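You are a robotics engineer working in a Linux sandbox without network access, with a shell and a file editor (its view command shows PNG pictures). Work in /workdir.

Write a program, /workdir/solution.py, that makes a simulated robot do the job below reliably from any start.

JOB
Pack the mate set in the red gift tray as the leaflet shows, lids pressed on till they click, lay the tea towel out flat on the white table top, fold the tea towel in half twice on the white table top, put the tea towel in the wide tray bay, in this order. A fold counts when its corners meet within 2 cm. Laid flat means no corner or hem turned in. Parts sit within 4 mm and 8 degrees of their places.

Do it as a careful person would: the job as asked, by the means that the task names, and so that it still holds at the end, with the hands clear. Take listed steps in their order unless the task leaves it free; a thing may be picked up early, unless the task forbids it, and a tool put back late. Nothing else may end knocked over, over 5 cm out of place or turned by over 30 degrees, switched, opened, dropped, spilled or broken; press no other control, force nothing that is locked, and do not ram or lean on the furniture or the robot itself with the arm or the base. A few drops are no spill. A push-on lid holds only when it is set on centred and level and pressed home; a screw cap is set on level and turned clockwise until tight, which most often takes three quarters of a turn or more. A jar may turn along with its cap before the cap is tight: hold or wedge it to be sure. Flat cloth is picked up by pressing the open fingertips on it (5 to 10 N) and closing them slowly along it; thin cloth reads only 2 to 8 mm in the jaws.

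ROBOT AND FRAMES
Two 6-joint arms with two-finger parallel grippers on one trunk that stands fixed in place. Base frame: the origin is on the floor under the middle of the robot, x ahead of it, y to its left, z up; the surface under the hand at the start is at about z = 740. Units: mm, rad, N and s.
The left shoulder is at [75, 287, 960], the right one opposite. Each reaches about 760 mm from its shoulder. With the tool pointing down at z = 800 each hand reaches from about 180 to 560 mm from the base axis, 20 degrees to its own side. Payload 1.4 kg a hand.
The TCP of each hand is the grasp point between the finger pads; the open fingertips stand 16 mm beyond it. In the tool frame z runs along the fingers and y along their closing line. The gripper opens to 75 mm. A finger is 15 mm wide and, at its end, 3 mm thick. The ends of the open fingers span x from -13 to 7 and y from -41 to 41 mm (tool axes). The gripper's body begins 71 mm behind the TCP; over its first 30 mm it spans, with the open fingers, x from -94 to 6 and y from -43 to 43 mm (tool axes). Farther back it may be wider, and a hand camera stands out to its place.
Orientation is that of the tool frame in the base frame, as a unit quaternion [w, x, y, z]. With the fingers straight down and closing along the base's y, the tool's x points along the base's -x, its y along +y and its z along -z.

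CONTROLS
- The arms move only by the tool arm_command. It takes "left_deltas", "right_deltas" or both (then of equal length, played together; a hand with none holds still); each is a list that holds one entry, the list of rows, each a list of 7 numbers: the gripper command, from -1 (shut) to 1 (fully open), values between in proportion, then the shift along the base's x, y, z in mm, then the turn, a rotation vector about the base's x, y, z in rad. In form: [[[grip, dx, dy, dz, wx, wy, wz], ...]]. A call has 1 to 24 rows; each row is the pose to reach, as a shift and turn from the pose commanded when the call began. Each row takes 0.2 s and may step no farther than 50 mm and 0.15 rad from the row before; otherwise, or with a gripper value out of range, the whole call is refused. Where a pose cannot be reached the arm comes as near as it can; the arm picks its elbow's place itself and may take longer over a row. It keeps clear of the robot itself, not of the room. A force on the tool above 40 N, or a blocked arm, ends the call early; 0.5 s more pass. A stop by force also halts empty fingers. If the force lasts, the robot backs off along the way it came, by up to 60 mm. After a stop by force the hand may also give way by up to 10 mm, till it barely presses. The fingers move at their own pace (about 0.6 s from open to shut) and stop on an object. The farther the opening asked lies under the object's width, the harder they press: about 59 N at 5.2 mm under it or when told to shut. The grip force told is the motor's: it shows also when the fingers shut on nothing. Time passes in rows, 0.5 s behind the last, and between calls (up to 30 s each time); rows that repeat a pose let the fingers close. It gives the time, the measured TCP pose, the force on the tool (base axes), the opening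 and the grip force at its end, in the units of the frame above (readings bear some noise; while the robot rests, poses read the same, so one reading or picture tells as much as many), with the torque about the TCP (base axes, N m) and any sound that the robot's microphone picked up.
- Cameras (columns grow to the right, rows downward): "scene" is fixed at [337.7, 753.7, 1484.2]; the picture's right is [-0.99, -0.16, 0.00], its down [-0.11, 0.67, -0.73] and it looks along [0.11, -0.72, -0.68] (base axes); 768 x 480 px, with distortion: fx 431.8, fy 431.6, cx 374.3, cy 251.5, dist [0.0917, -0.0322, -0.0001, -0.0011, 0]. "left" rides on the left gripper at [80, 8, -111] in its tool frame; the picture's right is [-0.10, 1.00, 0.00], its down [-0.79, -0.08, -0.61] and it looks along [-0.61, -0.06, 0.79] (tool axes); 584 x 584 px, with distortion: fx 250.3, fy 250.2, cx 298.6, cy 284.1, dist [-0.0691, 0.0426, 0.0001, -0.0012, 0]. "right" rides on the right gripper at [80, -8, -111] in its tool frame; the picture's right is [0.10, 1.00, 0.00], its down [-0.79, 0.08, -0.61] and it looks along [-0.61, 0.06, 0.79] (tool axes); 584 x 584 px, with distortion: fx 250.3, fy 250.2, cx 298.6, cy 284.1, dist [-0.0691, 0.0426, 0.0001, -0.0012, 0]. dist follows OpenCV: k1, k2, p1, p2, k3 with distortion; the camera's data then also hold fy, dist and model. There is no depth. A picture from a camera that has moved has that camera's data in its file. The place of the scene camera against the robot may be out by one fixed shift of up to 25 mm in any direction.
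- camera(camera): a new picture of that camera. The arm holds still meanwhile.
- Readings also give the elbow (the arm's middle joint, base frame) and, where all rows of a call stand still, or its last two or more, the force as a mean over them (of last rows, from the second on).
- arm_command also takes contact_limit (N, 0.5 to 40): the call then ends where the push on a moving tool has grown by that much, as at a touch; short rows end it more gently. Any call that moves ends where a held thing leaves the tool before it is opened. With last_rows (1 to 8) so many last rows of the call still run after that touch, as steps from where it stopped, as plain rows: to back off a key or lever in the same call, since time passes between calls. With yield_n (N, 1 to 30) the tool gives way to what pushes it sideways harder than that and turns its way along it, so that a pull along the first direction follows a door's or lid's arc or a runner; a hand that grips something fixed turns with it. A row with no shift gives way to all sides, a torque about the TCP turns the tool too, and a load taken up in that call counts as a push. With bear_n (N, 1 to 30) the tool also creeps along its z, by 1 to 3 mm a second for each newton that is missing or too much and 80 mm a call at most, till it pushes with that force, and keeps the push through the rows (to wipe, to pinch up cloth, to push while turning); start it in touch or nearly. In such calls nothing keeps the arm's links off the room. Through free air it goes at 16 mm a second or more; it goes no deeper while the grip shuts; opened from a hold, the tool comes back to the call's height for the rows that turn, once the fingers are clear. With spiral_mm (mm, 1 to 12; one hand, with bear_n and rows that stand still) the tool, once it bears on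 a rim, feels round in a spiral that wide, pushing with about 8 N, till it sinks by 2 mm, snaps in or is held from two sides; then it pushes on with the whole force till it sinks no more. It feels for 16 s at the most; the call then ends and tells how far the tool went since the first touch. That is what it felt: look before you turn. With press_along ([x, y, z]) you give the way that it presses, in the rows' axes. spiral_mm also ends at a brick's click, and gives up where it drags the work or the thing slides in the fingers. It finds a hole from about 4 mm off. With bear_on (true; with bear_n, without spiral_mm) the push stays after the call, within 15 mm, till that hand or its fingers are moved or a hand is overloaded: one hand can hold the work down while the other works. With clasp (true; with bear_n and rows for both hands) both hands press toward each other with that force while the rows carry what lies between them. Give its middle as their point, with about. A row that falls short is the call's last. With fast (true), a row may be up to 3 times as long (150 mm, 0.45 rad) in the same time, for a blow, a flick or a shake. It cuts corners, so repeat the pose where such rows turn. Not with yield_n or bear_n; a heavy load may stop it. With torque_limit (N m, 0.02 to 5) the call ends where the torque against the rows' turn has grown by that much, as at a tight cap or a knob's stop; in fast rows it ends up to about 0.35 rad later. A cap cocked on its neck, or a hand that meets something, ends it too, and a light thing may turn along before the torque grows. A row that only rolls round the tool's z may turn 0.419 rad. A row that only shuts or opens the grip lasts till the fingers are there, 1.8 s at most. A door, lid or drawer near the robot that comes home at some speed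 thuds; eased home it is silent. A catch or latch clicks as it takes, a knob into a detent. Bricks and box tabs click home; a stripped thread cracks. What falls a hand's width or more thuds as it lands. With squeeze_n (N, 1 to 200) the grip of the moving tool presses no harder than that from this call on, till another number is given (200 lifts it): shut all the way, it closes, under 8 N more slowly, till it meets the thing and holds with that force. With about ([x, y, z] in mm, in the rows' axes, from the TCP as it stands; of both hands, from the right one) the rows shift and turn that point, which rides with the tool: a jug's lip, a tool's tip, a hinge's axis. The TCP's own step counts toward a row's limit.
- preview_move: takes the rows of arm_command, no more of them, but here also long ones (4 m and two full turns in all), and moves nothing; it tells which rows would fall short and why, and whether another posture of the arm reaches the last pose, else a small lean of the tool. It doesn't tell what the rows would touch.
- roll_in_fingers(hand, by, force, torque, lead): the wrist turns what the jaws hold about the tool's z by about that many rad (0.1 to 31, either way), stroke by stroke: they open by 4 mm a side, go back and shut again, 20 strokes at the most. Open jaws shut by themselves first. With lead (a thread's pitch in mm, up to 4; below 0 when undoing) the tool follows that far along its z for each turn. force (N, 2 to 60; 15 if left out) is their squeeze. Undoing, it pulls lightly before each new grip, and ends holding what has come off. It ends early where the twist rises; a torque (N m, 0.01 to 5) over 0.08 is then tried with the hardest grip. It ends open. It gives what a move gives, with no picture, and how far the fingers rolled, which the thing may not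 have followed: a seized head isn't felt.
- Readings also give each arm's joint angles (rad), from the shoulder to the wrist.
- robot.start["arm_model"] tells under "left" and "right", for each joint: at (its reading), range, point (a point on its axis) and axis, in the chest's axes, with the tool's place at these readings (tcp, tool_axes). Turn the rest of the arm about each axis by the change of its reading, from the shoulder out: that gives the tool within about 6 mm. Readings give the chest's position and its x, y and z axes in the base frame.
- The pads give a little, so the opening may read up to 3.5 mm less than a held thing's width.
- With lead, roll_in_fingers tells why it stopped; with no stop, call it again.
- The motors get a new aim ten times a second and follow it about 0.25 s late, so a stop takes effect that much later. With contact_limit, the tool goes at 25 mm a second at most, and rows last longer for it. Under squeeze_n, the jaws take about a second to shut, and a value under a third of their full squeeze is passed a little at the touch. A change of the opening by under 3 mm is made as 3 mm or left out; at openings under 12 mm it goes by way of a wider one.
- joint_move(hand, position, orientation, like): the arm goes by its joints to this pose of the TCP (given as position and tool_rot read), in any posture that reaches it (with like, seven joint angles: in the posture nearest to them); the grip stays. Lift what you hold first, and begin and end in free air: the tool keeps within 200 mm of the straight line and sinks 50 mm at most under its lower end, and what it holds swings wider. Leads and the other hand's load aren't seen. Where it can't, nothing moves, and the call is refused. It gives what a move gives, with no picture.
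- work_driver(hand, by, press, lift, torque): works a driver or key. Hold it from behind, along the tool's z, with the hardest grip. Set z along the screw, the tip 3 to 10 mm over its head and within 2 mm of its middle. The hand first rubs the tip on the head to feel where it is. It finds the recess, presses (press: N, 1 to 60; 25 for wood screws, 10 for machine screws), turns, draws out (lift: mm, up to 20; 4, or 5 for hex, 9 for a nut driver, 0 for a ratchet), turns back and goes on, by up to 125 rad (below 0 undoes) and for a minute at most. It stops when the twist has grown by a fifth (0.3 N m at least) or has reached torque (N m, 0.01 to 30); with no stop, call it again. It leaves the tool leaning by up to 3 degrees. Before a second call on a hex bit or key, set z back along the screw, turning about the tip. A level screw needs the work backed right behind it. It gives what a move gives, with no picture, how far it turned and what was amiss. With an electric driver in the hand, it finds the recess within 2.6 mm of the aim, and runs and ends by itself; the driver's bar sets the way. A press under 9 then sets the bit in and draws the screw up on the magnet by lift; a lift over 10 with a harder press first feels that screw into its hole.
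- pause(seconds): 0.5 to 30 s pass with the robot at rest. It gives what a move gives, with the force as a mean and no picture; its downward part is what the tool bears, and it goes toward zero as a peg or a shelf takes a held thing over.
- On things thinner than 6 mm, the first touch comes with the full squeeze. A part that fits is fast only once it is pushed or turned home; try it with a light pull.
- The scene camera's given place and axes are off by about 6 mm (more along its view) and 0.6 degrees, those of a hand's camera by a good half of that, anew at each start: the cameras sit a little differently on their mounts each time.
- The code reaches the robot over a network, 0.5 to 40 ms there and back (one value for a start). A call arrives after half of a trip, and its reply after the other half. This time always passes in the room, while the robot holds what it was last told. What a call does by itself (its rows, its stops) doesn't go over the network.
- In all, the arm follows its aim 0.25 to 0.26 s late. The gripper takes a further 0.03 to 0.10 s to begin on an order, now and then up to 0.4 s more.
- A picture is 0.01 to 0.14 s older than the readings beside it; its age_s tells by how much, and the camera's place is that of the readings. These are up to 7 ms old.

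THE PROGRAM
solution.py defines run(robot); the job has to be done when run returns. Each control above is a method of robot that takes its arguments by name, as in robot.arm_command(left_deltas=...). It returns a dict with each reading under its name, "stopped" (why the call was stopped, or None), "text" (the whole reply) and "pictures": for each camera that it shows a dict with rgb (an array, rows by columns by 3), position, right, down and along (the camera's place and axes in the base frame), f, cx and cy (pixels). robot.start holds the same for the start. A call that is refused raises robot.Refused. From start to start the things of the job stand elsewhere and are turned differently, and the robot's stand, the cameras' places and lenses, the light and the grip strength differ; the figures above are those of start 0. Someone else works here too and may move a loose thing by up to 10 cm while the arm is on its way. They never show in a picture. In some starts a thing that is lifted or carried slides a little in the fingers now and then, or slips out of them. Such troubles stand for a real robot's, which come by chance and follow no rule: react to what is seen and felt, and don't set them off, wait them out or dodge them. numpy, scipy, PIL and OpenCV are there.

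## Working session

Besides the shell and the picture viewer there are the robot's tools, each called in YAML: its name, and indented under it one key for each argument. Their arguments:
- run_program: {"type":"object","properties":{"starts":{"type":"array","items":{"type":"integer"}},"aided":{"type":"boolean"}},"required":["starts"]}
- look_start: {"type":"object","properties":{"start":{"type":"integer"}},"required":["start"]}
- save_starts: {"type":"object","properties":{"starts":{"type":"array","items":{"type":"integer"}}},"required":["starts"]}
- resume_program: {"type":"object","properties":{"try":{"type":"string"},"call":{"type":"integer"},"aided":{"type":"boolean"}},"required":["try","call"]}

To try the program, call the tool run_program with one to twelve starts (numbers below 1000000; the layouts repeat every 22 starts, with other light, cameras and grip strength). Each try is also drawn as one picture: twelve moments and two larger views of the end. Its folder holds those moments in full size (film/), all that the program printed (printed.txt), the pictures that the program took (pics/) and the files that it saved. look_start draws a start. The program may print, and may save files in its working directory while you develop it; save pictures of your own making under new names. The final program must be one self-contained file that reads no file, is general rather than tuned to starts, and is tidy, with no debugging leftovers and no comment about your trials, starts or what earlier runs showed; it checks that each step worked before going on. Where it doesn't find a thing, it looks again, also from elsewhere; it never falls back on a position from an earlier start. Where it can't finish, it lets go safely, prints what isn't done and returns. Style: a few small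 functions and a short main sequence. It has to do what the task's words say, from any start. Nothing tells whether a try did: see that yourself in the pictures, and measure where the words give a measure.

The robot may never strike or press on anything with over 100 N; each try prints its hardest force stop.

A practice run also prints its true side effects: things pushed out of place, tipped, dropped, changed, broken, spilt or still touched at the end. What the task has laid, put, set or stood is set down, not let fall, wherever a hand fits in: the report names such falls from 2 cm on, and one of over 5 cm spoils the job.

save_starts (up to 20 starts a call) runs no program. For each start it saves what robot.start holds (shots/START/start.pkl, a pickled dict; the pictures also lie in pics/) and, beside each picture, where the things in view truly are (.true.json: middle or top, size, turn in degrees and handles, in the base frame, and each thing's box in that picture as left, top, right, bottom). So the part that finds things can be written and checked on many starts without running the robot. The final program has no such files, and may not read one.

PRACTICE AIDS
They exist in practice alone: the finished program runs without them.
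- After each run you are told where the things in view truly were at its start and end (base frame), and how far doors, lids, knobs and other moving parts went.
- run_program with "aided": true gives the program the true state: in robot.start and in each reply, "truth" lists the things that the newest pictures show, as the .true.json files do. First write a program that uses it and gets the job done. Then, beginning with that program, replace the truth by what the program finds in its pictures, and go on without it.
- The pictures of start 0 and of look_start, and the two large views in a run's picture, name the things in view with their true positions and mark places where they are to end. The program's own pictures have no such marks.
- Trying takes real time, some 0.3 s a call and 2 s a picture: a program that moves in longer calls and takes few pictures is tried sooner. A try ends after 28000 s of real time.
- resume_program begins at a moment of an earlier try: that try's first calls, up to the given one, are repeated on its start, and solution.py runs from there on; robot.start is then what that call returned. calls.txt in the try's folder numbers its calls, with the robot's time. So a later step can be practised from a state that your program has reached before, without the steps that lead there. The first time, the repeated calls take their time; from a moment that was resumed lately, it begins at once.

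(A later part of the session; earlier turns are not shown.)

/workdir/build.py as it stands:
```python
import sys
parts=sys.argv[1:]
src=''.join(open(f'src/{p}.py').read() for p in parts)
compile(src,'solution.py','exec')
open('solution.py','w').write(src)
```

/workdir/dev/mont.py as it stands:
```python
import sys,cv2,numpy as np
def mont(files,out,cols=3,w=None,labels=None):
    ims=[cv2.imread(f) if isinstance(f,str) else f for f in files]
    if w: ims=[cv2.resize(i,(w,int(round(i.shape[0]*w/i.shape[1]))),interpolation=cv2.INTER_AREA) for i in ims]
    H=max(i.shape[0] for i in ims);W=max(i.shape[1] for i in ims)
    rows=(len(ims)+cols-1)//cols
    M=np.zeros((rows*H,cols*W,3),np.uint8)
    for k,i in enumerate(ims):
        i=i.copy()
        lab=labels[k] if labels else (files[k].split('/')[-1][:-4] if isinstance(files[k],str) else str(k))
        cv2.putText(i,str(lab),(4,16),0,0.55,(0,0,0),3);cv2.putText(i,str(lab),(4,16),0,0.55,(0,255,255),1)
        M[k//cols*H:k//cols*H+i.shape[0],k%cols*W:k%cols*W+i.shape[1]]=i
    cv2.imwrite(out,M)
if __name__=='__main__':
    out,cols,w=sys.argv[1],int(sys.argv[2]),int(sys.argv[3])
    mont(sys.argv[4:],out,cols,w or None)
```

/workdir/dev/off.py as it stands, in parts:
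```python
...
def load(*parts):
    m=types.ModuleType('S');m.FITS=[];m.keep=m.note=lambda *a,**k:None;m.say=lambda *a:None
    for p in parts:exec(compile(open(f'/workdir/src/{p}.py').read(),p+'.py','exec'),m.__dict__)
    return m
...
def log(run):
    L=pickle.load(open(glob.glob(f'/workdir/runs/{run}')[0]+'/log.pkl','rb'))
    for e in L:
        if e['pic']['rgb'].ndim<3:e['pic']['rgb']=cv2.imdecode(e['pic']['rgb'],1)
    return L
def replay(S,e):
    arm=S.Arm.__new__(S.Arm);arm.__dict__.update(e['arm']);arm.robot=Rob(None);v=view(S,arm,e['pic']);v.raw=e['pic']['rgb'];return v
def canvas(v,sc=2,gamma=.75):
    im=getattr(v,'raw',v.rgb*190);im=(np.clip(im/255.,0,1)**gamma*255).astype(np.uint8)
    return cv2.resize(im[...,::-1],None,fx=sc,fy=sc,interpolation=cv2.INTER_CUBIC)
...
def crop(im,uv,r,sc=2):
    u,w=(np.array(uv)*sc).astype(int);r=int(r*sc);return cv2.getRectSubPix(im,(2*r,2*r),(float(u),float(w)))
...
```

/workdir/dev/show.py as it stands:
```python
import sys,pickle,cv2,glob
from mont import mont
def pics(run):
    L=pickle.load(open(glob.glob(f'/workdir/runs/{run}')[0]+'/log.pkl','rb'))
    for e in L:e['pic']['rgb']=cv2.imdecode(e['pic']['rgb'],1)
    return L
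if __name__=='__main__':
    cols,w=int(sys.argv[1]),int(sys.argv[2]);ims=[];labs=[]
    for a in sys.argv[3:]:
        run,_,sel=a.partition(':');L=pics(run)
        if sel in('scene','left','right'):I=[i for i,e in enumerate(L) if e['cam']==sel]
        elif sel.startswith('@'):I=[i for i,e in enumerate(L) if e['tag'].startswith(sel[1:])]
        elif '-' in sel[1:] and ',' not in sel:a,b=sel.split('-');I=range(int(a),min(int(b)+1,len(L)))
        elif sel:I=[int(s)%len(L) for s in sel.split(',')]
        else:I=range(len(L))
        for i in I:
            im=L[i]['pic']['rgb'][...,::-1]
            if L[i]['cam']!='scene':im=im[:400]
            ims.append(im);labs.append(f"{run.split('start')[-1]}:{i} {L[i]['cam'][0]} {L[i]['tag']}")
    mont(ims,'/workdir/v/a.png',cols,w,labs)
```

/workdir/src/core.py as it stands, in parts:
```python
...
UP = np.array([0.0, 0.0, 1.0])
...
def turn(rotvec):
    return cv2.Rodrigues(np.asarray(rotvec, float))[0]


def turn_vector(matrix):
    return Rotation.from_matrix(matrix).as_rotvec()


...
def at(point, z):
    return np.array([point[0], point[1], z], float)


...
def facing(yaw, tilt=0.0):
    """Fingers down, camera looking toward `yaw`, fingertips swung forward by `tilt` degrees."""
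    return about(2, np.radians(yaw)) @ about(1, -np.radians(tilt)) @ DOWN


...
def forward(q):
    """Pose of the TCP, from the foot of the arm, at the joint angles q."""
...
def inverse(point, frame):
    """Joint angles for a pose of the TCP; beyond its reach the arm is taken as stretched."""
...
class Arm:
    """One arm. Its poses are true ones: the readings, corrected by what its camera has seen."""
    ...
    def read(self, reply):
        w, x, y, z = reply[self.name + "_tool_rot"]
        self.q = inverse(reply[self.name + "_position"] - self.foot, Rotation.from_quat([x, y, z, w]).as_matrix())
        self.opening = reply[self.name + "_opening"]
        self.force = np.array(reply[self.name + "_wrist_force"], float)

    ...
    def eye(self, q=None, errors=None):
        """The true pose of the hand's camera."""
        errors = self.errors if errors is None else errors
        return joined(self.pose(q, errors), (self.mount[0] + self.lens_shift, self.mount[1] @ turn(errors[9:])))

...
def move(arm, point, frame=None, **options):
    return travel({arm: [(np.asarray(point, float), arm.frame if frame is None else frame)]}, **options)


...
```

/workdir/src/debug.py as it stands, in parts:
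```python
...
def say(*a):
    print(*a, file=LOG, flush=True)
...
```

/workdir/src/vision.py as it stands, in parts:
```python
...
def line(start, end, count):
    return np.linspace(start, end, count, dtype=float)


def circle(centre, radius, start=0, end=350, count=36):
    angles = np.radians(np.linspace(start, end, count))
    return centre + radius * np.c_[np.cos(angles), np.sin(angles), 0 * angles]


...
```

View /workdir/v/a.png

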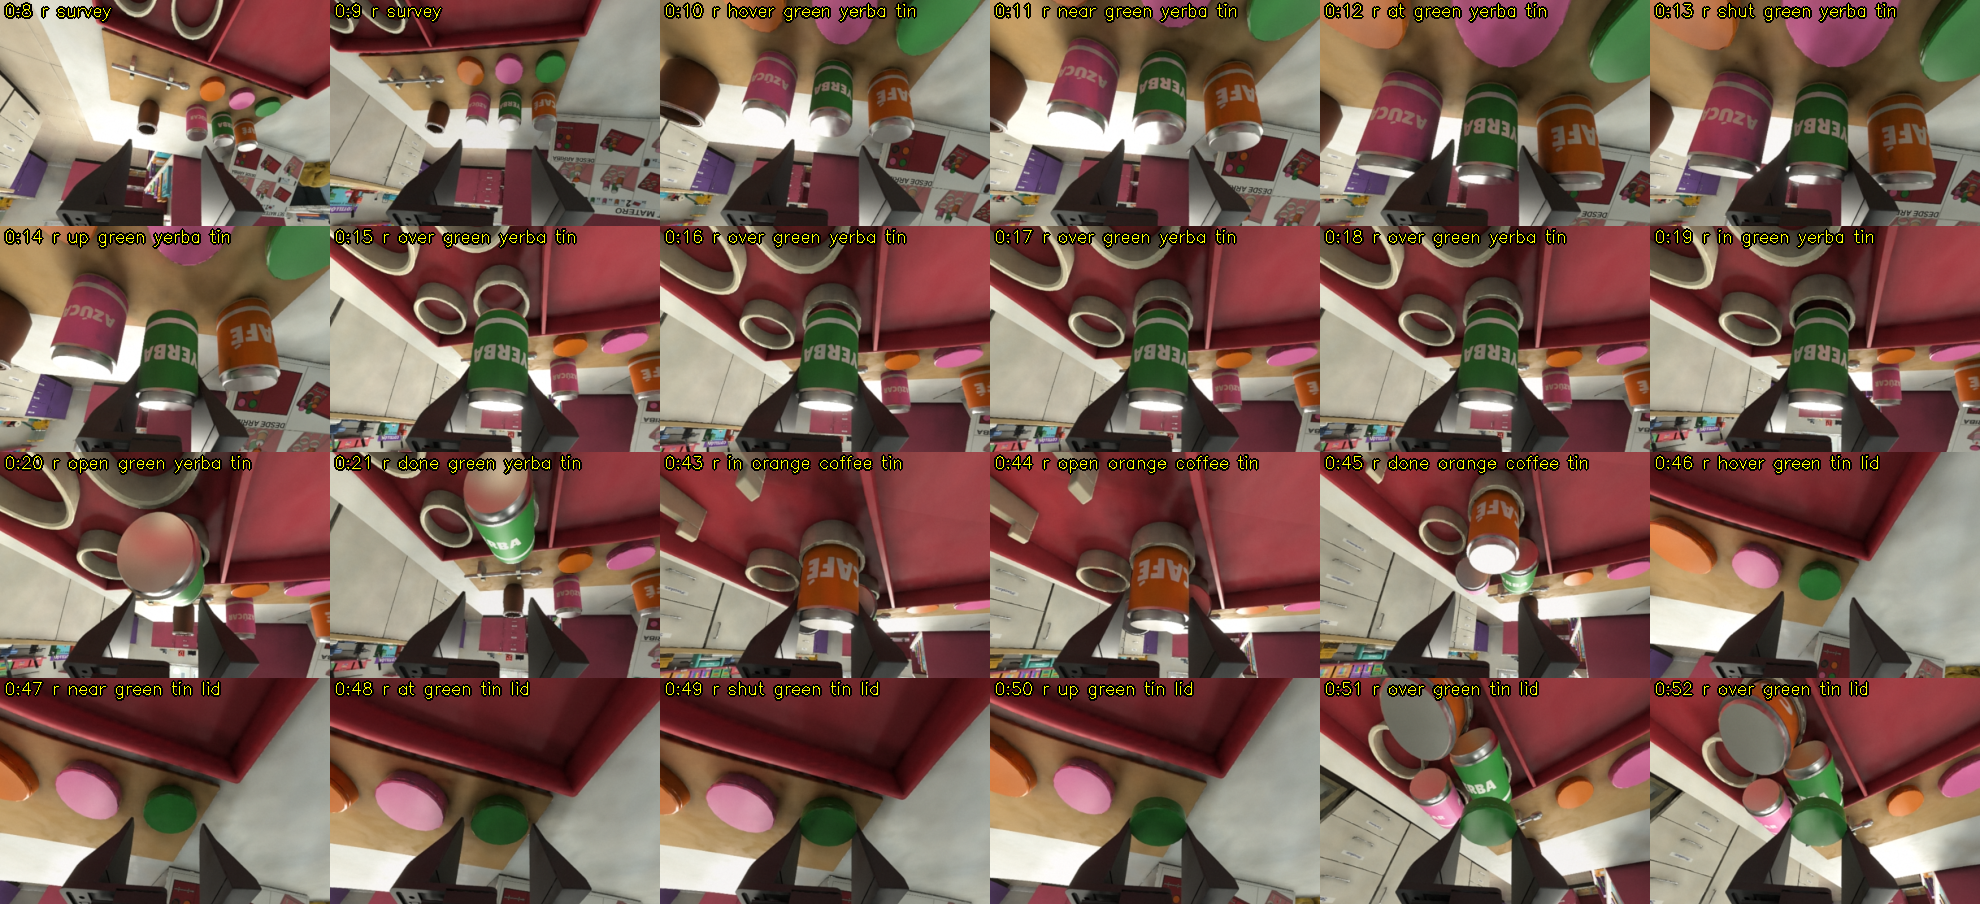

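```bash
cd /workdir/runs/008_start0 && sed -n '30,34p' calls.txt | cut -c1-300; python3 -c "
import pickle
m=pickle.load(open('moves.pkl','rb'));print(type(m),len(m));print(str(m[33] if isinstance(m,list) else list(m)[:5])[:900])"
```

```text
30 37.8 s camera
31 39.8 s arm_command
32 39.8 s camera
33 40.5 s arm_command
34 41.3 s arm_commandTraceback (most recent call last):
  File "<string>", line 3, in <module>
    m=pickle.load(open('moves.pkl','rb'));print(type(m),len(m));print(str(m[33] if isinstance(m,list) else list(m)[:5])[:900])
                  ~~~~^^^^^^^^^^^^^^^^^^
FileNotFoundError: [Errno 2] No such file or directory: 'moves.pkl'
```

```bash
cd /workdir && cat > src/x3.py <<'E'


def main(robot):
    R = Arm(robot, 'right'); rng = np.random.default_rng(int(abs(R.q[0]) * 1e4)); D = []
    for k, (p, yaw, t) in enumerate((((400, -470, 880), -25, 30), ((310, -400, 880), 0, 0), ((640, -300, 900), 0, 42))):
        move(R, np.array(p, float), facing(yaw, t), within=30)
        q0 = R.q + R.lag; c = q0.copy()
        for i in range(45):
            new = np.clip(c + np.radians(rng.uniform(-1, 1, 6) * [.7, 1.5, 1.5, 1.5, 1.1, 1.1]), q0 - .03, q0 + .03)
            n = [1, 2, 4][i % 3]; o = forward(c); rows = []
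            for j in range(1, n + 1):
                a = forward(c + (new - c) * j / n); rows.append([1.0, *map(float, a[0] - o[0]), *map(float, turn_vector(a[1] @ o[1].T))])
            try: r = robot.arm_command(right_deltas=[rows])
            except robot.Refused: continue
            c = new; R.read(r); q1 = R.q; j1 = r['right_joint angles']; f1 = R.force
            r = robot.pause(seconds=0.7); R.read(r)
            D.append((k, n, c, q1, R.q, j1, r['right_joint angles'], f1, R.force))
    pickle.dump(D, open('D.pkl', 'wb'))
E
python3 build.py core debug x3
```

```text
(no output)
```

run_program:
  starts: [0,3]

```text
start 0: the program ran to its end; ended at 302 s after 273 calls; force stops 0; side effects: none; picture: runs/009_start0/film.png
truly, at the start (base frame, mm): green yerba tin middle [650.0, -295.0, 789.0], turned -90.0 degrees; pink sugar tin middle [650.0, -375.0, 789.0], turned -90.0 degrees; orange coffee tin middle [650.0, -215.0, 789.0], turned -90.0 degrees; wooden mate cup middle [675.0, -500.0, 785.0], turned 43.0 degrees; steel drinking straw middle [567.0, -509.0, 770.0], turned -90.0 degrees; green tin lid middle [568.0, -215.0, 754.0], turned -90.0 degrees; pink tin lid middle [568.0, -295.0, 754.0], turned -90.0 degrees; orange tin lid middle [568.0, -375.0, 754.0], turned -90.0 degrees; tea towel middle [382.0, 142.0, 766.0], its own corners [[357.0, 121.0, 741.0], [512.0, 183.0, 741.0], [450.0, 93.0, 749.0], [258.0, 61.0, 741.0]], 17% lying open; white table top top [570.0, -90.0, 740.0], turned -90.0 degrees; wide tray bay top [360.0, -301.0, 745.0], turned -90.0 degrees; red gift tray middle [360.0, -390.0, 757.0], turned -90.0 degrees; mate set board middle [610.0, -390.0, 758.0], turned -90.0 degrees
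truly, at the end (base frame, mm): green yerba tin middle [650.0, -295.0, 789.0], turned -90.0 degrees; pink sugar tin middle [650.0, -375.0, 789.0], turned -90.0 degrees; orange coffee tin middle [650.0, -215.0, 789.0], turned -90.0 degrees; wooden mate cup middle [675.0, -500.0, 785.0], turned 43.0 degrees; steel drinking straw middle [567.0, -509.0, 770.0], turned -90.0 degrees; green tin lid middle [568.0, -215.0, 754.0], turned -90.0 degrees; pink tin lid middle [568.0, -295.0, 754.0], turned -90.0 degrees; orange tin lid middle [568.0, -375.0, 754.0], turned -90.0 degrees; tea towel middle [382.0, 142.0, 766.0], its own corners [[357.0, 121.0, 741.0], [512.0, 183.0, 741.0], [450.0, 93.0, 749.0], [258.0, 61.0, 741.0]], 17% lying open; white table top top [570.0, -90.0, 740.0], turned -90.0 degrees; wide tray bay top [360.0, -301.0, 745.0], turned -90.0 degrees; mate set board middle [610.0, -390.0, 758.0], turned -90.0 degrees; red gift tray middle [360.0, -390.0, 757.0], turned -90.0 degrees; mate set leaflet middle [830.0, 24.0, 873.0], turned -96.0 degrees

start 3: the program ran to its end; ended at 303 s after 273 calls; force stops 0; side effects: none; picture: runs/009_start3/film.png
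truly, at the start (base frame, mm): green yerba tin middle [656.0, -364.0, 787.0], turned 65.0 degrees; pink sugar tin middle [577.0, -576.0, 789.0], turned 74.0 degrees; orange coffee tin middle [618.0, -161.0, 787.0], turned 132.0 degrees; wooden mate cup middle [600.0, -465.0, 785.0], turned -90.0 degrees; steel drinking straw middle [517.0, -510.0, 770.0], turned -90.0 degrees; green tin lid middle [518.0, -215.0, 754.0], turned -90.0 degrees; pink tin lid middle [518.0, -295.0, 754.0], turned -90.0 degrees; orange tin lid middle [518.0, -375.0, 754.0], turned -90.0 degrees; tea towel middle [360.0, 95.0, 769.0], its own corners [[335.0, 73.0, 741.0], [496.0, 90.0, 741.0], [413.0, 27.0, 782.0], [222.0, 47.0, 741.0]], 17% lying open; white table top top [520.0, -90.0, 740.0], turned -90.0 degrees; wide tray bay top [310.0, -301.0, 745.0], turned -90.0 degrees; red gift tray middle [310.0, -390.0, 757.0], turned -90.0 degrees; mate set board middle [560.0, -390.0, 758.0], turned -90.0 degrees
truly, at the end (base frame, mm): green yerba tin middle [656.0, -364.0, 787.0], turned 65.0 degrees; pink sugar tin middle [577.0, -576.0, 789.0], turned 74.0 degrees; orange coffee tin middle [618.0, -161.0, 787.0], turned 132.0 degrees; wooden mate cup middle [600.0, -465.0, 785.0], turned -90.0 degrees; steel drinking straw middle [517.0, -510.0, 770.0], turned -90.0 degrees; pink tin lid middle [518.0, -295.0, 754.0], turned -90.0 degrees; orange tin lid middle [518.0, -375.0, 754.0], turned -90.0 degrees; tea towel middle [360.0, 95.0, 769.0], its own corners [[335.0, 73.0, 741.0], [496.0, 90.0, 741.0], [413.0, 27.0, 782.0], [222.0, 47.0, 741.0]], 17% lying open; white table top top [520.0, -90.0, 740.0], turned -90.0 degrees; wide tray bay top [310.0, -301.0, 745.0], turned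 -90.0 degrees; mate set board middle [560.0, -390.0, 758.0], turned -90.0 degrees; mate set leaflet middle [782.0, -24.0, 873.0], turned -88.0 degrees; red gift tray middle [310.0, -390.0, 757.0], turned -90.0 degrees
```

```bash
cd /workdir/dev && cat > m1.py <<'E'
from off import *
from scipy.optimize import least_squares
np.set_printoptions(precision=2)
ims=[]
for s in(0,3):
    D=pickle.load(open(f'../runs/009_start{s}/D.pkl','rb'))
    for k in range(3):
        E=[d for d in D if d[0]==k];C=np.degrees([d[2] for d in E]);Q1=np.degrees([d[3] for d in E]);Q=np.degrees([d[4] for d in E]);N=np.array([d[1] for d in E])
        out=[]
        for j in range(6):
            def pred(x):return np.clip(Q[:-1,j],C[1:,j]+x[0]-x[1],C[1:,j]+x[0]+x[1])-Q[1:,j]
            r=least_squares(pred,[np.mean(Q[:,j]-C[:,j]),.3]);out.append((r.x[1],r.fun.std(),(Q-Q1)[:,j].std()))
            if s==0:
                im=np.full((260,300,3),255,np.uint8);cv2.line(im,(150,0),(150,260),(200,200,200));cv2.line(im,(0,130),(300,130),(200,200,200))
                for i in range(1,len(Q)):
                    x=C[i,j]+r.x[0]-Q[i-1,j];y=C[i,j]+r.x[0]-Q[i,j]
                    cv2.circle(im,(int(150+x*60),int(130-y*120)),3,{1:(0,0,255),2:(0,160,0),4:(255,0,0)}[N[i]],-1)
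                ims.append(im)
        out=np.array(out);print(s,k,'band',out[:,0],'res',out[:,1],'creep',out[:,2])
mont(ims,'../v/a.png',6)
E
python3 m1.py
```

```text
0 0 band [0.14 0.62 0.42 0.47 0.36 0.25] res [0.1  0.08 0.16 0.18 0.14 0.1 ] creep [0.04 0.06 0.07 0.1  0.07 0.05]
0 1 band [0.2  0.51 0.48 0.39 0.29 0.31] res [0.09 0.15 0.15 0.13 0.1  0.1 ] creep [0.04 0.08 0.05 0.05 0.04 0.04]
0 2 band [0.2  0.87 0.44 0.38 0.31 0.33] res [0.07 0.1  0.19 0.24 0.13 0.12] creep [0.03 0.03 0.09 0.08 0.07 0.05]
3 0 band [0.18 0.62 0.51 0.55 0.27 0.32] res [0.08 0.09 0.14 0.21 0.13 0.13] creep [0.03 0.04 0.06 0.07 0.06 0.04]
3 1 band [0.23 0.61 0.48 0.31 0.35 0.3 ] res [0.11 0.13 0.13 0.12 0.12 0.16] creep [0.03 0.06 0.07 0.06 0.04 0.05]
3 2 band [0.17 0.89 0.5  0.41 0.33 0.33] res [0.09 0.08 0.2  0.23 0.13 0.12] creep [0.04 0.06 0.12 0.11 0.09 0.04]
```

View /workdir/v/a.png

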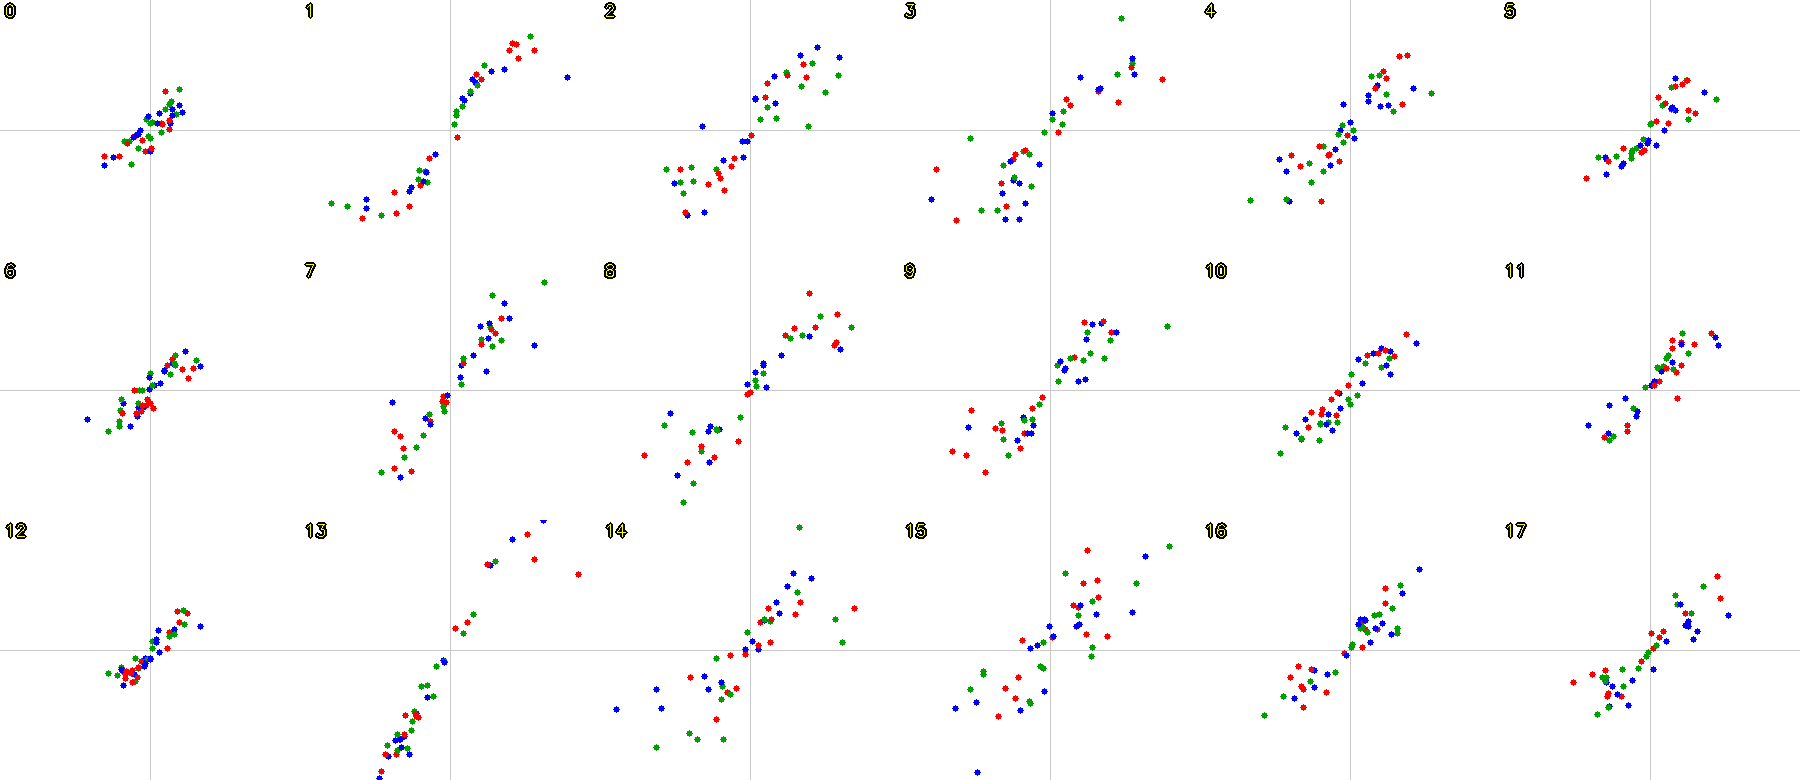

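```bash
cd /workdir; for s in 0 3 7 12; do grep -A2 -E "bear_n': (25|15)" runs/008_start$s/log.txt | grep -vE "^(PIC|--)" | cut -c1-175 | sed "s/, 'press_along.*//"; done; grep -h "out of reach" runs/008_start*/log.txt | cut -c1-260 | sort | uniq -c | sort -rn | head -5; cd dev;  python3 show.py 6 330 008_start7:52-57 008_start7:94-107 008_start0:99,104,105,106
```

```text
  t146.9 r192 r n8 [ 453.2 -468.7  853.4] e [ -1.3  -5.1 -15.8] [-1.7  0.2 -0.1] F [-2.9  0.4 16.1] op 53.7 {'bear_n': 25
  true [ 78. -85. 829.] 5
  t167.7 r224 r n8 [ 453.5 -553.   859.5] e [  1.2  -0.5 -18.2] [-0.4 -0.6  0. ] F [-1.1  0.6 13.3] op 52.4 {'bear_n': 25
  true [  77. -158.  829.] 5
  t186.3 r251 r n8 [ 377.6 -473.8  857.1] e [  0.7  -0.3 -14. ] [-0.3 -0.2 -0.1] F [-3.   0.8 20.6] op 54.1 {'bear_n': 25
    >> ['heard: snap']
  t247.5 r339 r n10 [ 278.4 -517.3  795.5] e [  1.4  -2.  -19.2] [-0.5 -0.9  0.1] F [-1.8  0.7 14.7] op 6.8 {'bear_n': 15} 
{'name': 'steel drinking straw', 'centre': [271.0, -519.0, 769.0], 'size': [155.0, 15.0, 15.0], 'yaw': -90.0, 'tilt': 7, 'foot_top_z': [761.0, 777.0]}
  t165.4 r219 r n8 [ 405.2 -471.4  852.5] e [  1.2  -0.9 -14.2] [-0.6 -0.  -0.1] F [ 1.7  0.  16.6] op 54.0 {'bear_n': 25
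    >> ['heard: snap']
  t187.5 r251 r n8 [ 371.6 -522.8  857. ] e [ 10.8  -8.9 -17.3] [-2.7 -3.5  0. ] F [ 2.6 -2.3 12.3] op 55.0 {'bear_n': 25
  true [  75. -140.  827.] 4
  t213.6 r293 r n8 [ 317.5 -477.3  859.2] e [  1.1  -1.8 -40.7] [-0.7 -0.8  0. ] F [-1.9  0.8  1.2] op 53.3 {'bear_n': 25
  true [  6. -84. 801.] 1
  t275.8 r379 r n10 [ 210.2 -507.8  816.8] e [-0.8  7.3 -9. ] [ 1.7 -0.5 -0.1] F [ 0.1  1.8 13.8] op 7.2 {'bear_n': 15} 
    >> ['stops so far: 2, the hardest at 55 N']
  t169.8 r225 r n8 [ 416.  -366.   852.9] e [  8.5  -1.2 -12.8] [-0.1 -2.1 -0.1] F [-2.   0.9 17.3] op 53.5 {'bear_n': 25
  true [102. -83. 832.] 20
  t193.4 r256 r n8 [ 418.1 -452.7  860.2] e [  2.3  -1.3 -11.6] [-0.6 -1.   0. ] F [ 2.4 -0.6 17.2] op 52.9 {'bear_n': 25
    >> ['heard: snap']
  t212.6 r289 r n8 [ 326.5 -367.6  855.5] e [  1.3  -0.9 -12.4] [-0.4 -1.1  0. ] F [ 0.3  1.1 20.4] op 54.8 {'bear_n': 25
    >> ['heard: snap']
  t269.7 r369 r n10 [ 227.4 -413.6  794.8] e [  1.   -3.9 -13.9] [-0.5 -0.6  0.1] F [-2.3  1.4 15.3] op 6.8 {'bear_n': 15} 
{'name': 'steel drinking straw', 'centre': [222.0, -423.0, 772.0], 'size': [155.0, 15.0, 15.0], 'yaw': -91.0, 'tilt': 13, 'foot_top_z': [758.0, 787.0]}
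  t163.7 r217 r n8 [ 397.5 -464.4  848.6] e [ -5.3   2.  -11.2] [ 0.4  1.3 -0.3] F [ 0.7  1.9 17. ] op 56.0 {'bear_n': 25
  true [ 73. -72. 831.] 15
  t185.3 r247 r n8 [ 380.1 -524.1  856.8] e [ 11.7  -8.2 -17. ] [-2.1 -2.9 -0. ] F [ 1.5 -2.3 13.7] op 54.8 {'bear_n': 25
  true [  73. -139.  827.] 3
  t206.6 r284 r n8 [ 335.6 -480.7  861.4] e [ 4.5 -2.6 -6.7] [-0.7 -1.2 -0. ] F [ 1.8  0.1 22.7] op 54.0 {'bear_n': 25
  true [ 25. -93. 844.] 5
  t255.8 r352 r n10 [ 224.4 -518.9  794.6] e [  1.5   0.7 -21. ] [-0.4 -0.3  0.1] F [-1.3  1.1 14.5] op 6.4 {'bear_n': 15} 
{'name': 'steel drinking straw', 'centre': [220.0, -520.0, 769.0], 'size': [155.0, 15.0, 15.0], 'yaw': -89.0, 'tilt': 2, 'foot_top_z': [761.0, 777.0]}
      1     >> ["right hand out of reach, approached as far as the arm can: row 8 (row 8: the arm would meet the robot's body; short by 0.0 mm and 0.0 rad)", 'the right tool went since the first touch: [0.2, -2.0, -1.2]']
      1     >> ["right hand out of reach, approached as far as the arm can: row 8 (row 8: the arm would meet the robot's body; short by 0.0 mm and 0.0 rad)", 'the right tool went since the first touch: [-0.5, -0.8, -0.1]']
```

View /workdir/v/a.png

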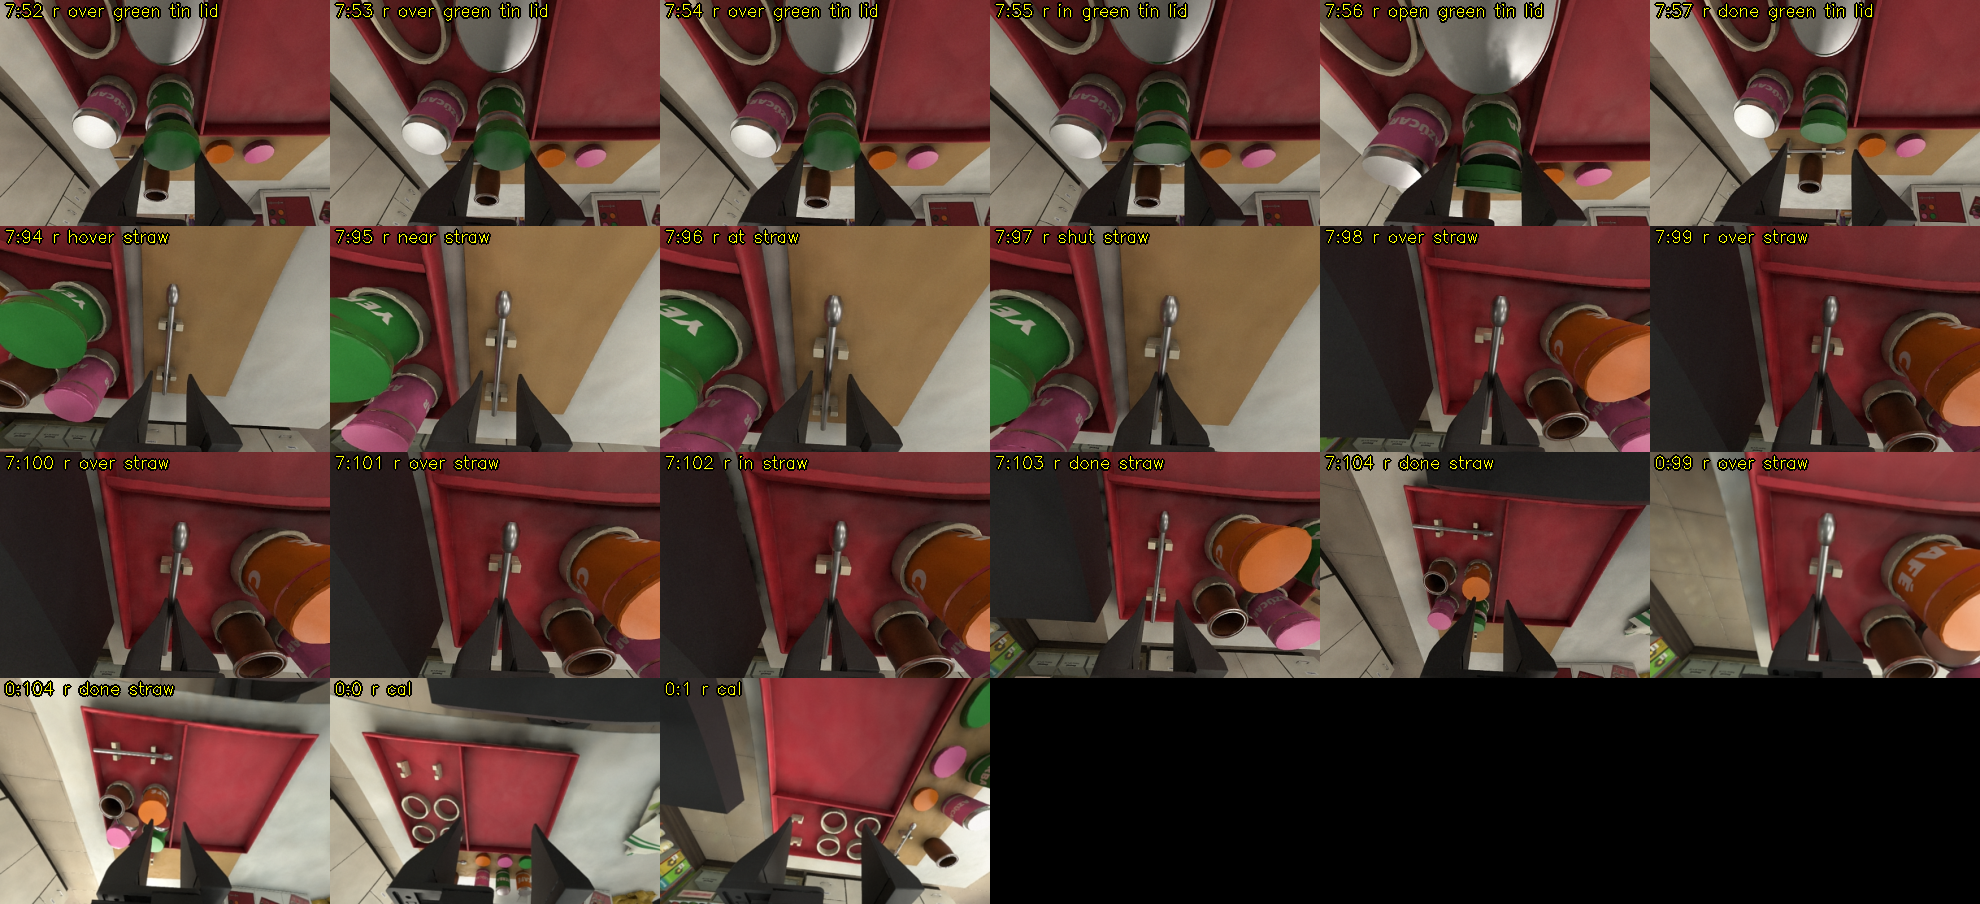

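```bash
cd /workdir/dev && cat > m2.py <<'E'
from off import *
np.set_printoptions(precision=2)
S=load('core')
def jac(q):
    p,R=S.forward(q);J=[]
    for d in np.eye(6)*1e-4:
        a,B=S.forward(q+d);J.append(np.r_[(a-p)/1000,S.turn_vector(B@R.T)]/1e-4)
    return np.array(J).T
for s in(0,3):
    D=pickle.load(open(f'../runs/009_start{s}/D.pkl','rb'));A=[];Y=[]
    for k in range(3):
        E=[d for d in D if d[0]==k]
        a=np.array([(np.linalg.inv(jac(d[4])).T*(d[2]-d[4]))[:3] for d in E]);y=np.array([d[8] for d in E])
        a-=a.mean(0);y-=y.mean(0);a=a.reshape(-1,6);y=y.ravel();A.append(a);Y.append(y)
        K=np.linalg.lstsq(a,-y,rcond=None)[0];print(s,k,K,(a@K+y).std(),y.std())
    a=np.vstack(A);y=np.concatenate(Y);K=np.linalg.lstsq(a,-y,rcond=None)[0];print('all',K,(a@K+y).std())
E
python3 m2.py
```

```text
0 0 [31.91 24.99 26.59 -0.19 -7.43  6.78] 0.6670617261164055 0.9394753811407447
0 1 [ 25.95  28.91  27.21  -2.55 -57.01   2.29] 0.6293159193826603 1.0322040822868859
0 2 [ 40.1   21.48  13.59 -11.93 -25.04  10.58] 0.8693899967791331 1.1276385610113888
all [ 29.23  23.87  19.43  -5.91 -12.68   5.64] 0.7637566597495226
3 0 [34.91 22.68 24.56 -0.01 19.45 -5.17] 0.584259096742775 0.9313099761115727
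3 1 [39.59 19.89 32.47  2.89 28.27  2.5 ] 0.6002356609938946 1.0749891376616487
3 2 [41.82 17.78 23.84  0.2  28.91 -1.59] 0.7895227546317458 1.3327480196761192
all [37.29 19.56 25.77 -0.3  24.25 -1.11] 0.6738786521539832
```

```bash
cd /workdir && cat > src/x3.py <<'E'


def main(robot):
    R = Arm(robot, 'left'); rng = np.random.default_rng(int(abs(R.q[0]) * 1e4)); D = []
    R.gap = 0
    for k, (p, yaw, t) in enumerate((((400, 420, 775), 15, 0), ((300, 400, 775), -70, 0), ((500, 420, 775), 15, 25))):
        move(R, at(p, 900), facing(yaw, t), within=30)
        move(R, np.array(p, float), facing(yaw, t), within=30)
        c = forward(R.q + R.lag); c0 = c
        for i, depth in enumerate((5, 10, 15, 20, 25, 30, 40, 50, 60, 70, 60, 60, 60, 60, 60, 60, 40, 30, 20, 10, 0)):
            side = rng.uniform(-1, 1, 6) * (10 <= i < 16)
            new = (c0[0] - depth * UP + side[:3] * [12, 12, 0], turn(side[3:] * .05) @ c0[1])
            row = [-1.0, *map(float, new[0] - c[0]), *map(float, turn_vector(new[1] @ c[1].T))]
            r = robot.arm_command(left_deltas=[[[-1.0] + [v / 2 for v in row[1:]], row, row, row]]); c = new; R.read(r)
            D.append((k, inverse(*c), R.q, R.force, r['left_moment'], r['stopped']))
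            say(k, depth, R.point, R.force, np.array(r['left_moment']) * 100, np.degrees(inverse(*c) - R.q), r['stopped'])
        R.lag[:] = 0; move(R, at(p, 900), facing(yaw, t), within=30)
    pickle.dump(D, open('D.pkl', 'wb'))
E
python3 build.py core debug x3; cat > dev/m3.py <<'E'
exec(open('m2.py').read().split('for s in')[0])
import glob
for f in glob.glob('../runs/010*/D.pkl'):
    D=pickle.load(open(f,'rb'))
    for k in range(3):
        E=[d for d in D if d[0]==k and not d[5]];L=np.array([d[1]-d[2] for d in E]);T=np.array([-jac(d[2]).T@np.r_[d[3],d[4]] for d in E])
        fit=[np.polyfit(L[:,j],T[:,j],1) for j in range(6)]
        print(k,np.array([p[0] for p in fit]),'res deg',np.degrees([(np.polyval(p,L[:,j])-T[:,j]).std()/p[0] for j,p in enumerate(fit)]),'off',np.degrees([-p[1]/p[0] for p in fit]),'range',np.degrees(np.ptp(L,axis=0)))
E
```

```text
(no output)
```

run_program:
  starts: [0,3]
  aided: true

```text
start 0: the program ran to its end; ended at 100 s after 72 calls; force stops 1, the hardest at 45 N; side effects: none; picture: runs/010_start0/film.png
truly, at the start (base frame, mm): green yerba tin middle [650.0, -295.0, 789.0], turned -90.0 degrees; pink sugar tin middle [650.0, -375.0, 789.0], turned -90.0 degrees; orange coffee tin middle [650.0, -215.0, 789.0], turned -90.0 degrees; wooden mate cup middle [675.0, -500.0, 785.0], turned 43.0 degrees; steel drinking straw middle [567.0, -509.0, 770.0], turned -90.0 degrees; green tin lid middle [568.0, -215.0, 754.0], turned -90.0 degrees; pink tin lid middle [568.0, -295.0, 754.0], turned -90.0 degrees; orange tin lid middle [568.0, -375.0, 754.0], turned -90.0 degrees; tea towel middle [382.0, 142.0, 766.0], its own corners [[357.0, 121.0, 741.0], [512.0, 183.0, 741.0], [450.0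, 93.0, 749.0], [258.0, 61.0, 741.0]], 17% lying open; white table top top [570.0, -90.0, 740.0], turned -90.0 degrees; wide tray bay top [360.0, -301.0, 745.0], turned -90.0 degrees; red gift tray middle [360.0, -390.0, 757.0], turned -90.0 degrees; mate set board middle [610.0, -390.0, 758.0], turned -90.0 degrees
truly, at the end (base frame, mm): green yerba tin middle [650.0, -295.0, 789.0], turned -90.0 degrees; pink sugar tin middle [650.0, -375.0, 789.0], turned -90.0 degrees; orange coffee tin middle [650.0, -215.0, 789.0], turned -90.0 degrees; wooden mate cup middle [675.0, -500.0, 785.0], turned 43.0 degrees; steel drinking straw middle [567.0, -509.0, 770.0], turned -90.0 degrees; green tin lid middle [568.0, -215.0, 754.0], turned -90.0 degrees; pink tin lid middle [568.0, -295.0, 754.0], turned -90.0 degrees; orange tin lid middle [568.0, -375.0, 754.0], turned -90.0 degrees; tea towel middle [382.0, 142.0, 766.0], its own corners [[357.0, 121.0, 741.0], [512.0, 183.0, 741.0], [450.0, 93.0, 749.0], [258.0, 61.0, 741.0]], 17% lying open; white table top top [570.0, -90.0, 740.0], turned -90.0 degrees; wide tray bay top [360.0, -301.0, 745.0], turned -90.0 degrees; red gift tray middle [360.0, -390.0, 757.0], turned -90.0 degrees; yellow t-shirt middle [833.0, 379.0, 772.0], its own corners (two of the hem, then the upper outer ends) [[754.0, 375.0, 741.0], [826.0, 383.0, 741.0], [882.0, 281.0, 741.0], [778.0, 456.0, 741.0]], the middle of its top edge [917.0, 357.0, 745.0], 21% lying open; mate set board middle [610.0, -390.0, 758.0], turned -90.0 degrees

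start 3: the program ran to its end; ended at 101 s after 72 calls; force stops 1, the hardest at 43 N; side effects: none; picture: runs/010_start3/film.png
truly, at the start (base frame, mm): green yerba tin middle [656.0, -364.0, 787.0], turned 65.0 degrees; pink sugar tin middle [577.0, -576.0, 789.0], turned 74.0 degrees; orange coffee tin middle [618.0, -161.0, 787.0], turned 132.0 degrees; wooden mate cup middle [600.0, -465.0, 785.0], turned -90.0 degrees; steel drinking straw middle [517.0, -510.0, 770.0], turned -90.0 degrees; green tin lid middle [518.0, -215.0, 754.0], turned -90.0 degrees; pink tin lid middle [518.0, -295.0, 754.0], turned -90.0 degrees; orange tin lid middle [518.0, -375.0, 754.0], turned -90.0 degrees; tea towel middle [360.0, 95.0, 769.0], its own corners [[335.0, 73.0, 741.0], [496.0, 90.0, 741.0], [413.0, 27.0, 782.0], [222.0, 47.0, 741.0]], 17% lying open; white table top top [520.0, -90.0, 740.0], turned -90.0 degrees; wide tray bay top [310.0, -301.0, 745.0], turned -90.0 degrees; red gift tray middle [310.0, -390.0, 757.0], turned -90.0 degrees; mate set board middle [560.0, -390.0, 758.0], turned -90.0 degrees
truly, at the end (base frame, mm): green yerba tin middle [656.0, -364.0, 787.0], turned 65.0 degrees; pink sugar tin middle [577.0, -576.0, 789.0], turned 74.0 degrees; orange coffee tin middle [618.0, -161.0, 787.0], turned 132.0 degrees; wooden mate cup middle [600.0, -465.0, 785.0], turned -90.0 degrees; steel drinking straw middle [517.0, -510.0, 770.0], turned -90.0 degrees; green tin lid middle [518.0, -215.0, 754.0], turned -90.0 degrees; pink tin lid middle [518.0, -295.0, 754.0], turned -90.0 degrees; orange tin lid middle [518.0, -375.0, 754.0], turned -90.0 degrees; tea towel middle [360.0, 95.0, 769.0], its own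 corners [[335.0, 73.0, 741.0], [496.0, 90.0, 741.0], [413.0, 27.0, 782.0], [222.0, 47.0, 741.0]], 17% lying open; white table top top [520.0, -90.0, 740.0], turned -90.0 degrees; wide tray bay top [310.0, -301.0, 745.0], turned -90.0 degrees; red gift tray middle [310.0, -390.0, 757.0], turned -90.0 degrees; yellow t-shirt middle [783.0, 379.0, 772.0], its own corners (two of the hem, then the upper outer ends) [[704.0, 375.0, 741.0], [776.0, 383.0, 741.0], [832.0, 281.0, 741.0], [728.0, 456.0, 741.0]], the middle of its top edge [867.0, 357.0, 745.0], 21% lying open; mate set board middle [560.0, -390.0, 758.0], turned -90.0 degrees
```

```bash
cd /workdir/dev; python3 m3.py; grep -E "^0 " ../runs/010_start0/log.txt
```

```text
0 [40.17 75.69 75.97 10.2   5.24  5.14] res deg [0.18 0.68 0.34 2.46 0.6  0.23] off [-0.2   0.5  -0.41  1.44 -0.31 -0.08] range [0.94 7.25 3.83 9.35 2.34 2.07]
1 [34.15 18.   14.01  2.02  2.8   3.55] res deg [ 0.61  5.24  3.16 13.79  5.79  1.31] off [ 0.27 -0.91 -0.83  4.86  2.53 -0.12] range [ 2.4  11.22  2.46 14.08  3.94  2.32]
2 [50.65 69.28 86.35 14.18  3.86  6.39] res deg [0.24 0.66 0.15 1.55 1.93 0.34] off [ 0.02 -0.34  0.39 -1.87  1.08 -0.02] range [1.57 8.85 1.68 9.05 2.32 1.86]
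0 [42.86 65.83 85.73 13.13  3.99  5.98] res deg [0.27 0.78 0.23 2.43 1.96 0.32] off [ 0.13 -0.56 -0.13 -1.33  0.01  0.15] range [1.83 7.42 2.91 9.05 2.77 2.13]
1 [23.56  1.83  1.77 -0.32 -0.99  0.97] res deg [  1.    67.18  32.13 -94.14 -12.92   4.9 ] off [  0.25 -41.59  -9.64 -84.4  -11.56  -3.24] range [ 1.8  11.28  3.42 14.83  3.36  2.56]
2 [17.41 74.94 89.33  9.84  0.04  3.89] res deg [ 0.63  0.55  0.22  2.81 83.7   0.49] off [  0.55  -0.26   0.23   0.17 119.68   0.35] range [1.05 8.8  2.56 9.86 2.87 2.01]
0 5 [399.6 420.9 771.1] [ 0.9 -0.2  1. ] [2. 4. 1.] [ 0.2  0.6  0.5 -0.5 -0.4  0.3] None
0 10 [399.  420.5 766.3] [-0.1 -0.2  1.3] [4. 3. 1.] [ 0.3  0.7  0.2 -0.4 -0.4  0.4] None
0 15 [399.4 420.4 761.3] [ 0.6 -0.7  1.2] [3. 4. 1.] [ 0.3  0.7  0.3 -0.5 -0.4  0.4] None
0 20 [398.8 420.6 756. ] [-0.3 -0.5  1.7] [4. 8. 0.] [ 0.2  0.8  0.1 -0.3 -0.4  0.3] None
0 25 [399.3 420.5 754.7] [ 1.3 -1.2  4.6] [0. 3. 0.] [ 0.3  1.2  0.3 -1.  -0.4  0.4] None
0 30 [399.4 420.4 754.2] [-0.1  0.2  7.1] [ 2. -1.  0.] [ 0.3  1.8  0.4 -1.7 -0.4  0.4] None
0 40 [399.4 420.4 753.6] [-2.4 -0.4 11.3] [ 5. -5.  2.] [ 0.3  3.1  0.5 -3.1 -0.4  0.4] None
0 50 [399.5 421.  752.9] [-3.6 -1.6 15.8] [ 4. -9.  2.] [ 0.2  4.4  0.8 -4.8 -0.4  0.3] None
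0 60 [399.6 420.8 752.2] [-3.8 -1.8 20.6] [  5. -10.   3.] [ 0.2  5.5  1.3 -6.7 -0.4  0.4] None
0 70 [399.6 420.8 751.5] [-2.9 -1.5 25.7] [  3. -12.   2.] [ 0.2  6.5  1.8 -8.7 -0.3  0.4] None
0 60 [398.3 422.2 751.9] [ 0.7  1.  22. ] [-4.  0.  7.] [ 0.1  5.   2.6 -6.8  0.6  1. ] None
0 60 [400.4 418.2 752.2] [-3.5  1.4 21. ] [  0. -11.  -2.] [-0.9  5.4  1.4 -6.4 -0.5 -0.8] None
0 60 [399.  422.6 752.3] [ 2.4 -0.9 20.1] [-5. -4. -7.] [ 0.9  5.   2.4 -7.1  1.4  0. ] None
0 60 [399.  419.8 752. ] [ 1.9  1.1 21.6] [-11.  -9.   0.] [-0.4  5.   2.8 -6.5  2.3  0.4] None
0 60 [399.4 421.4 752.1] [-3.  -2.1 20.3] [ 6. -8.  6.] [ 0.3  5.5  1.1 -7.2 -0.2  0.9] None
0 60 [400.3 419.8 752.1] [-2.5 -0.5 19.9] [-10.  -9.   5.] [-0.3  5.3  1.2 -7.   1.3  1.4] None
0 40 [399.7 420.8 753.8] [ 2.7  1.7 11.5] [-3.  2. -5.] [ 0.2  2.6  1.4 -4.1 -0.  -0.3] None
0 30 [399.8 420.5 754.4] [3.6 1.6 8.2] [ 0.  4. -4.] [ 0.2  1.3  1.3 -2.6 -0.  -0.2] None
0 20 [399.5 420.8 755.2] [4.4 1.5 3.4] [ 0. -2. -2.] [ 0.1  0.1  1.1 -1.2  0.1 -0.2] None
0 10 [397.1 419.5 756.1] [ 1.6  1.8 -0.2] [-1.  0. -2.] [ 0.1 -0.9  0.3  0.4  0.2 -0.2] None
0 0 [394.6 418.9 765.2] [ 1.7  0.3 -1. ] [ 1.  0. -3.] [ 0.1 -0.9 -0.1  0.3  0.1 -0.2] None
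```

```bash
cd /workdir/dev && cat > z.py <<'E'
from off import *
S=load('core','vision');ims=[]
for s,I in((7,(10,12,17,29,41,86,90)),(3,(11,24,36,47,49,54,83)),(12,(12,36,46,65,77,84,89))):
    L=log(f'008_start{s}')
    for i in I:
        e=L[i];v=replay(S,e);ims.append(crop(canvas(v,2,.7),(298,235),(68),2)[:,:] if 0 else canvas(v,2,.7)[2*110:2*350,2*228:2*368])
mont(ims,'../v/a.png',7)
E
python3 z.py
```

```text
(no output)
```

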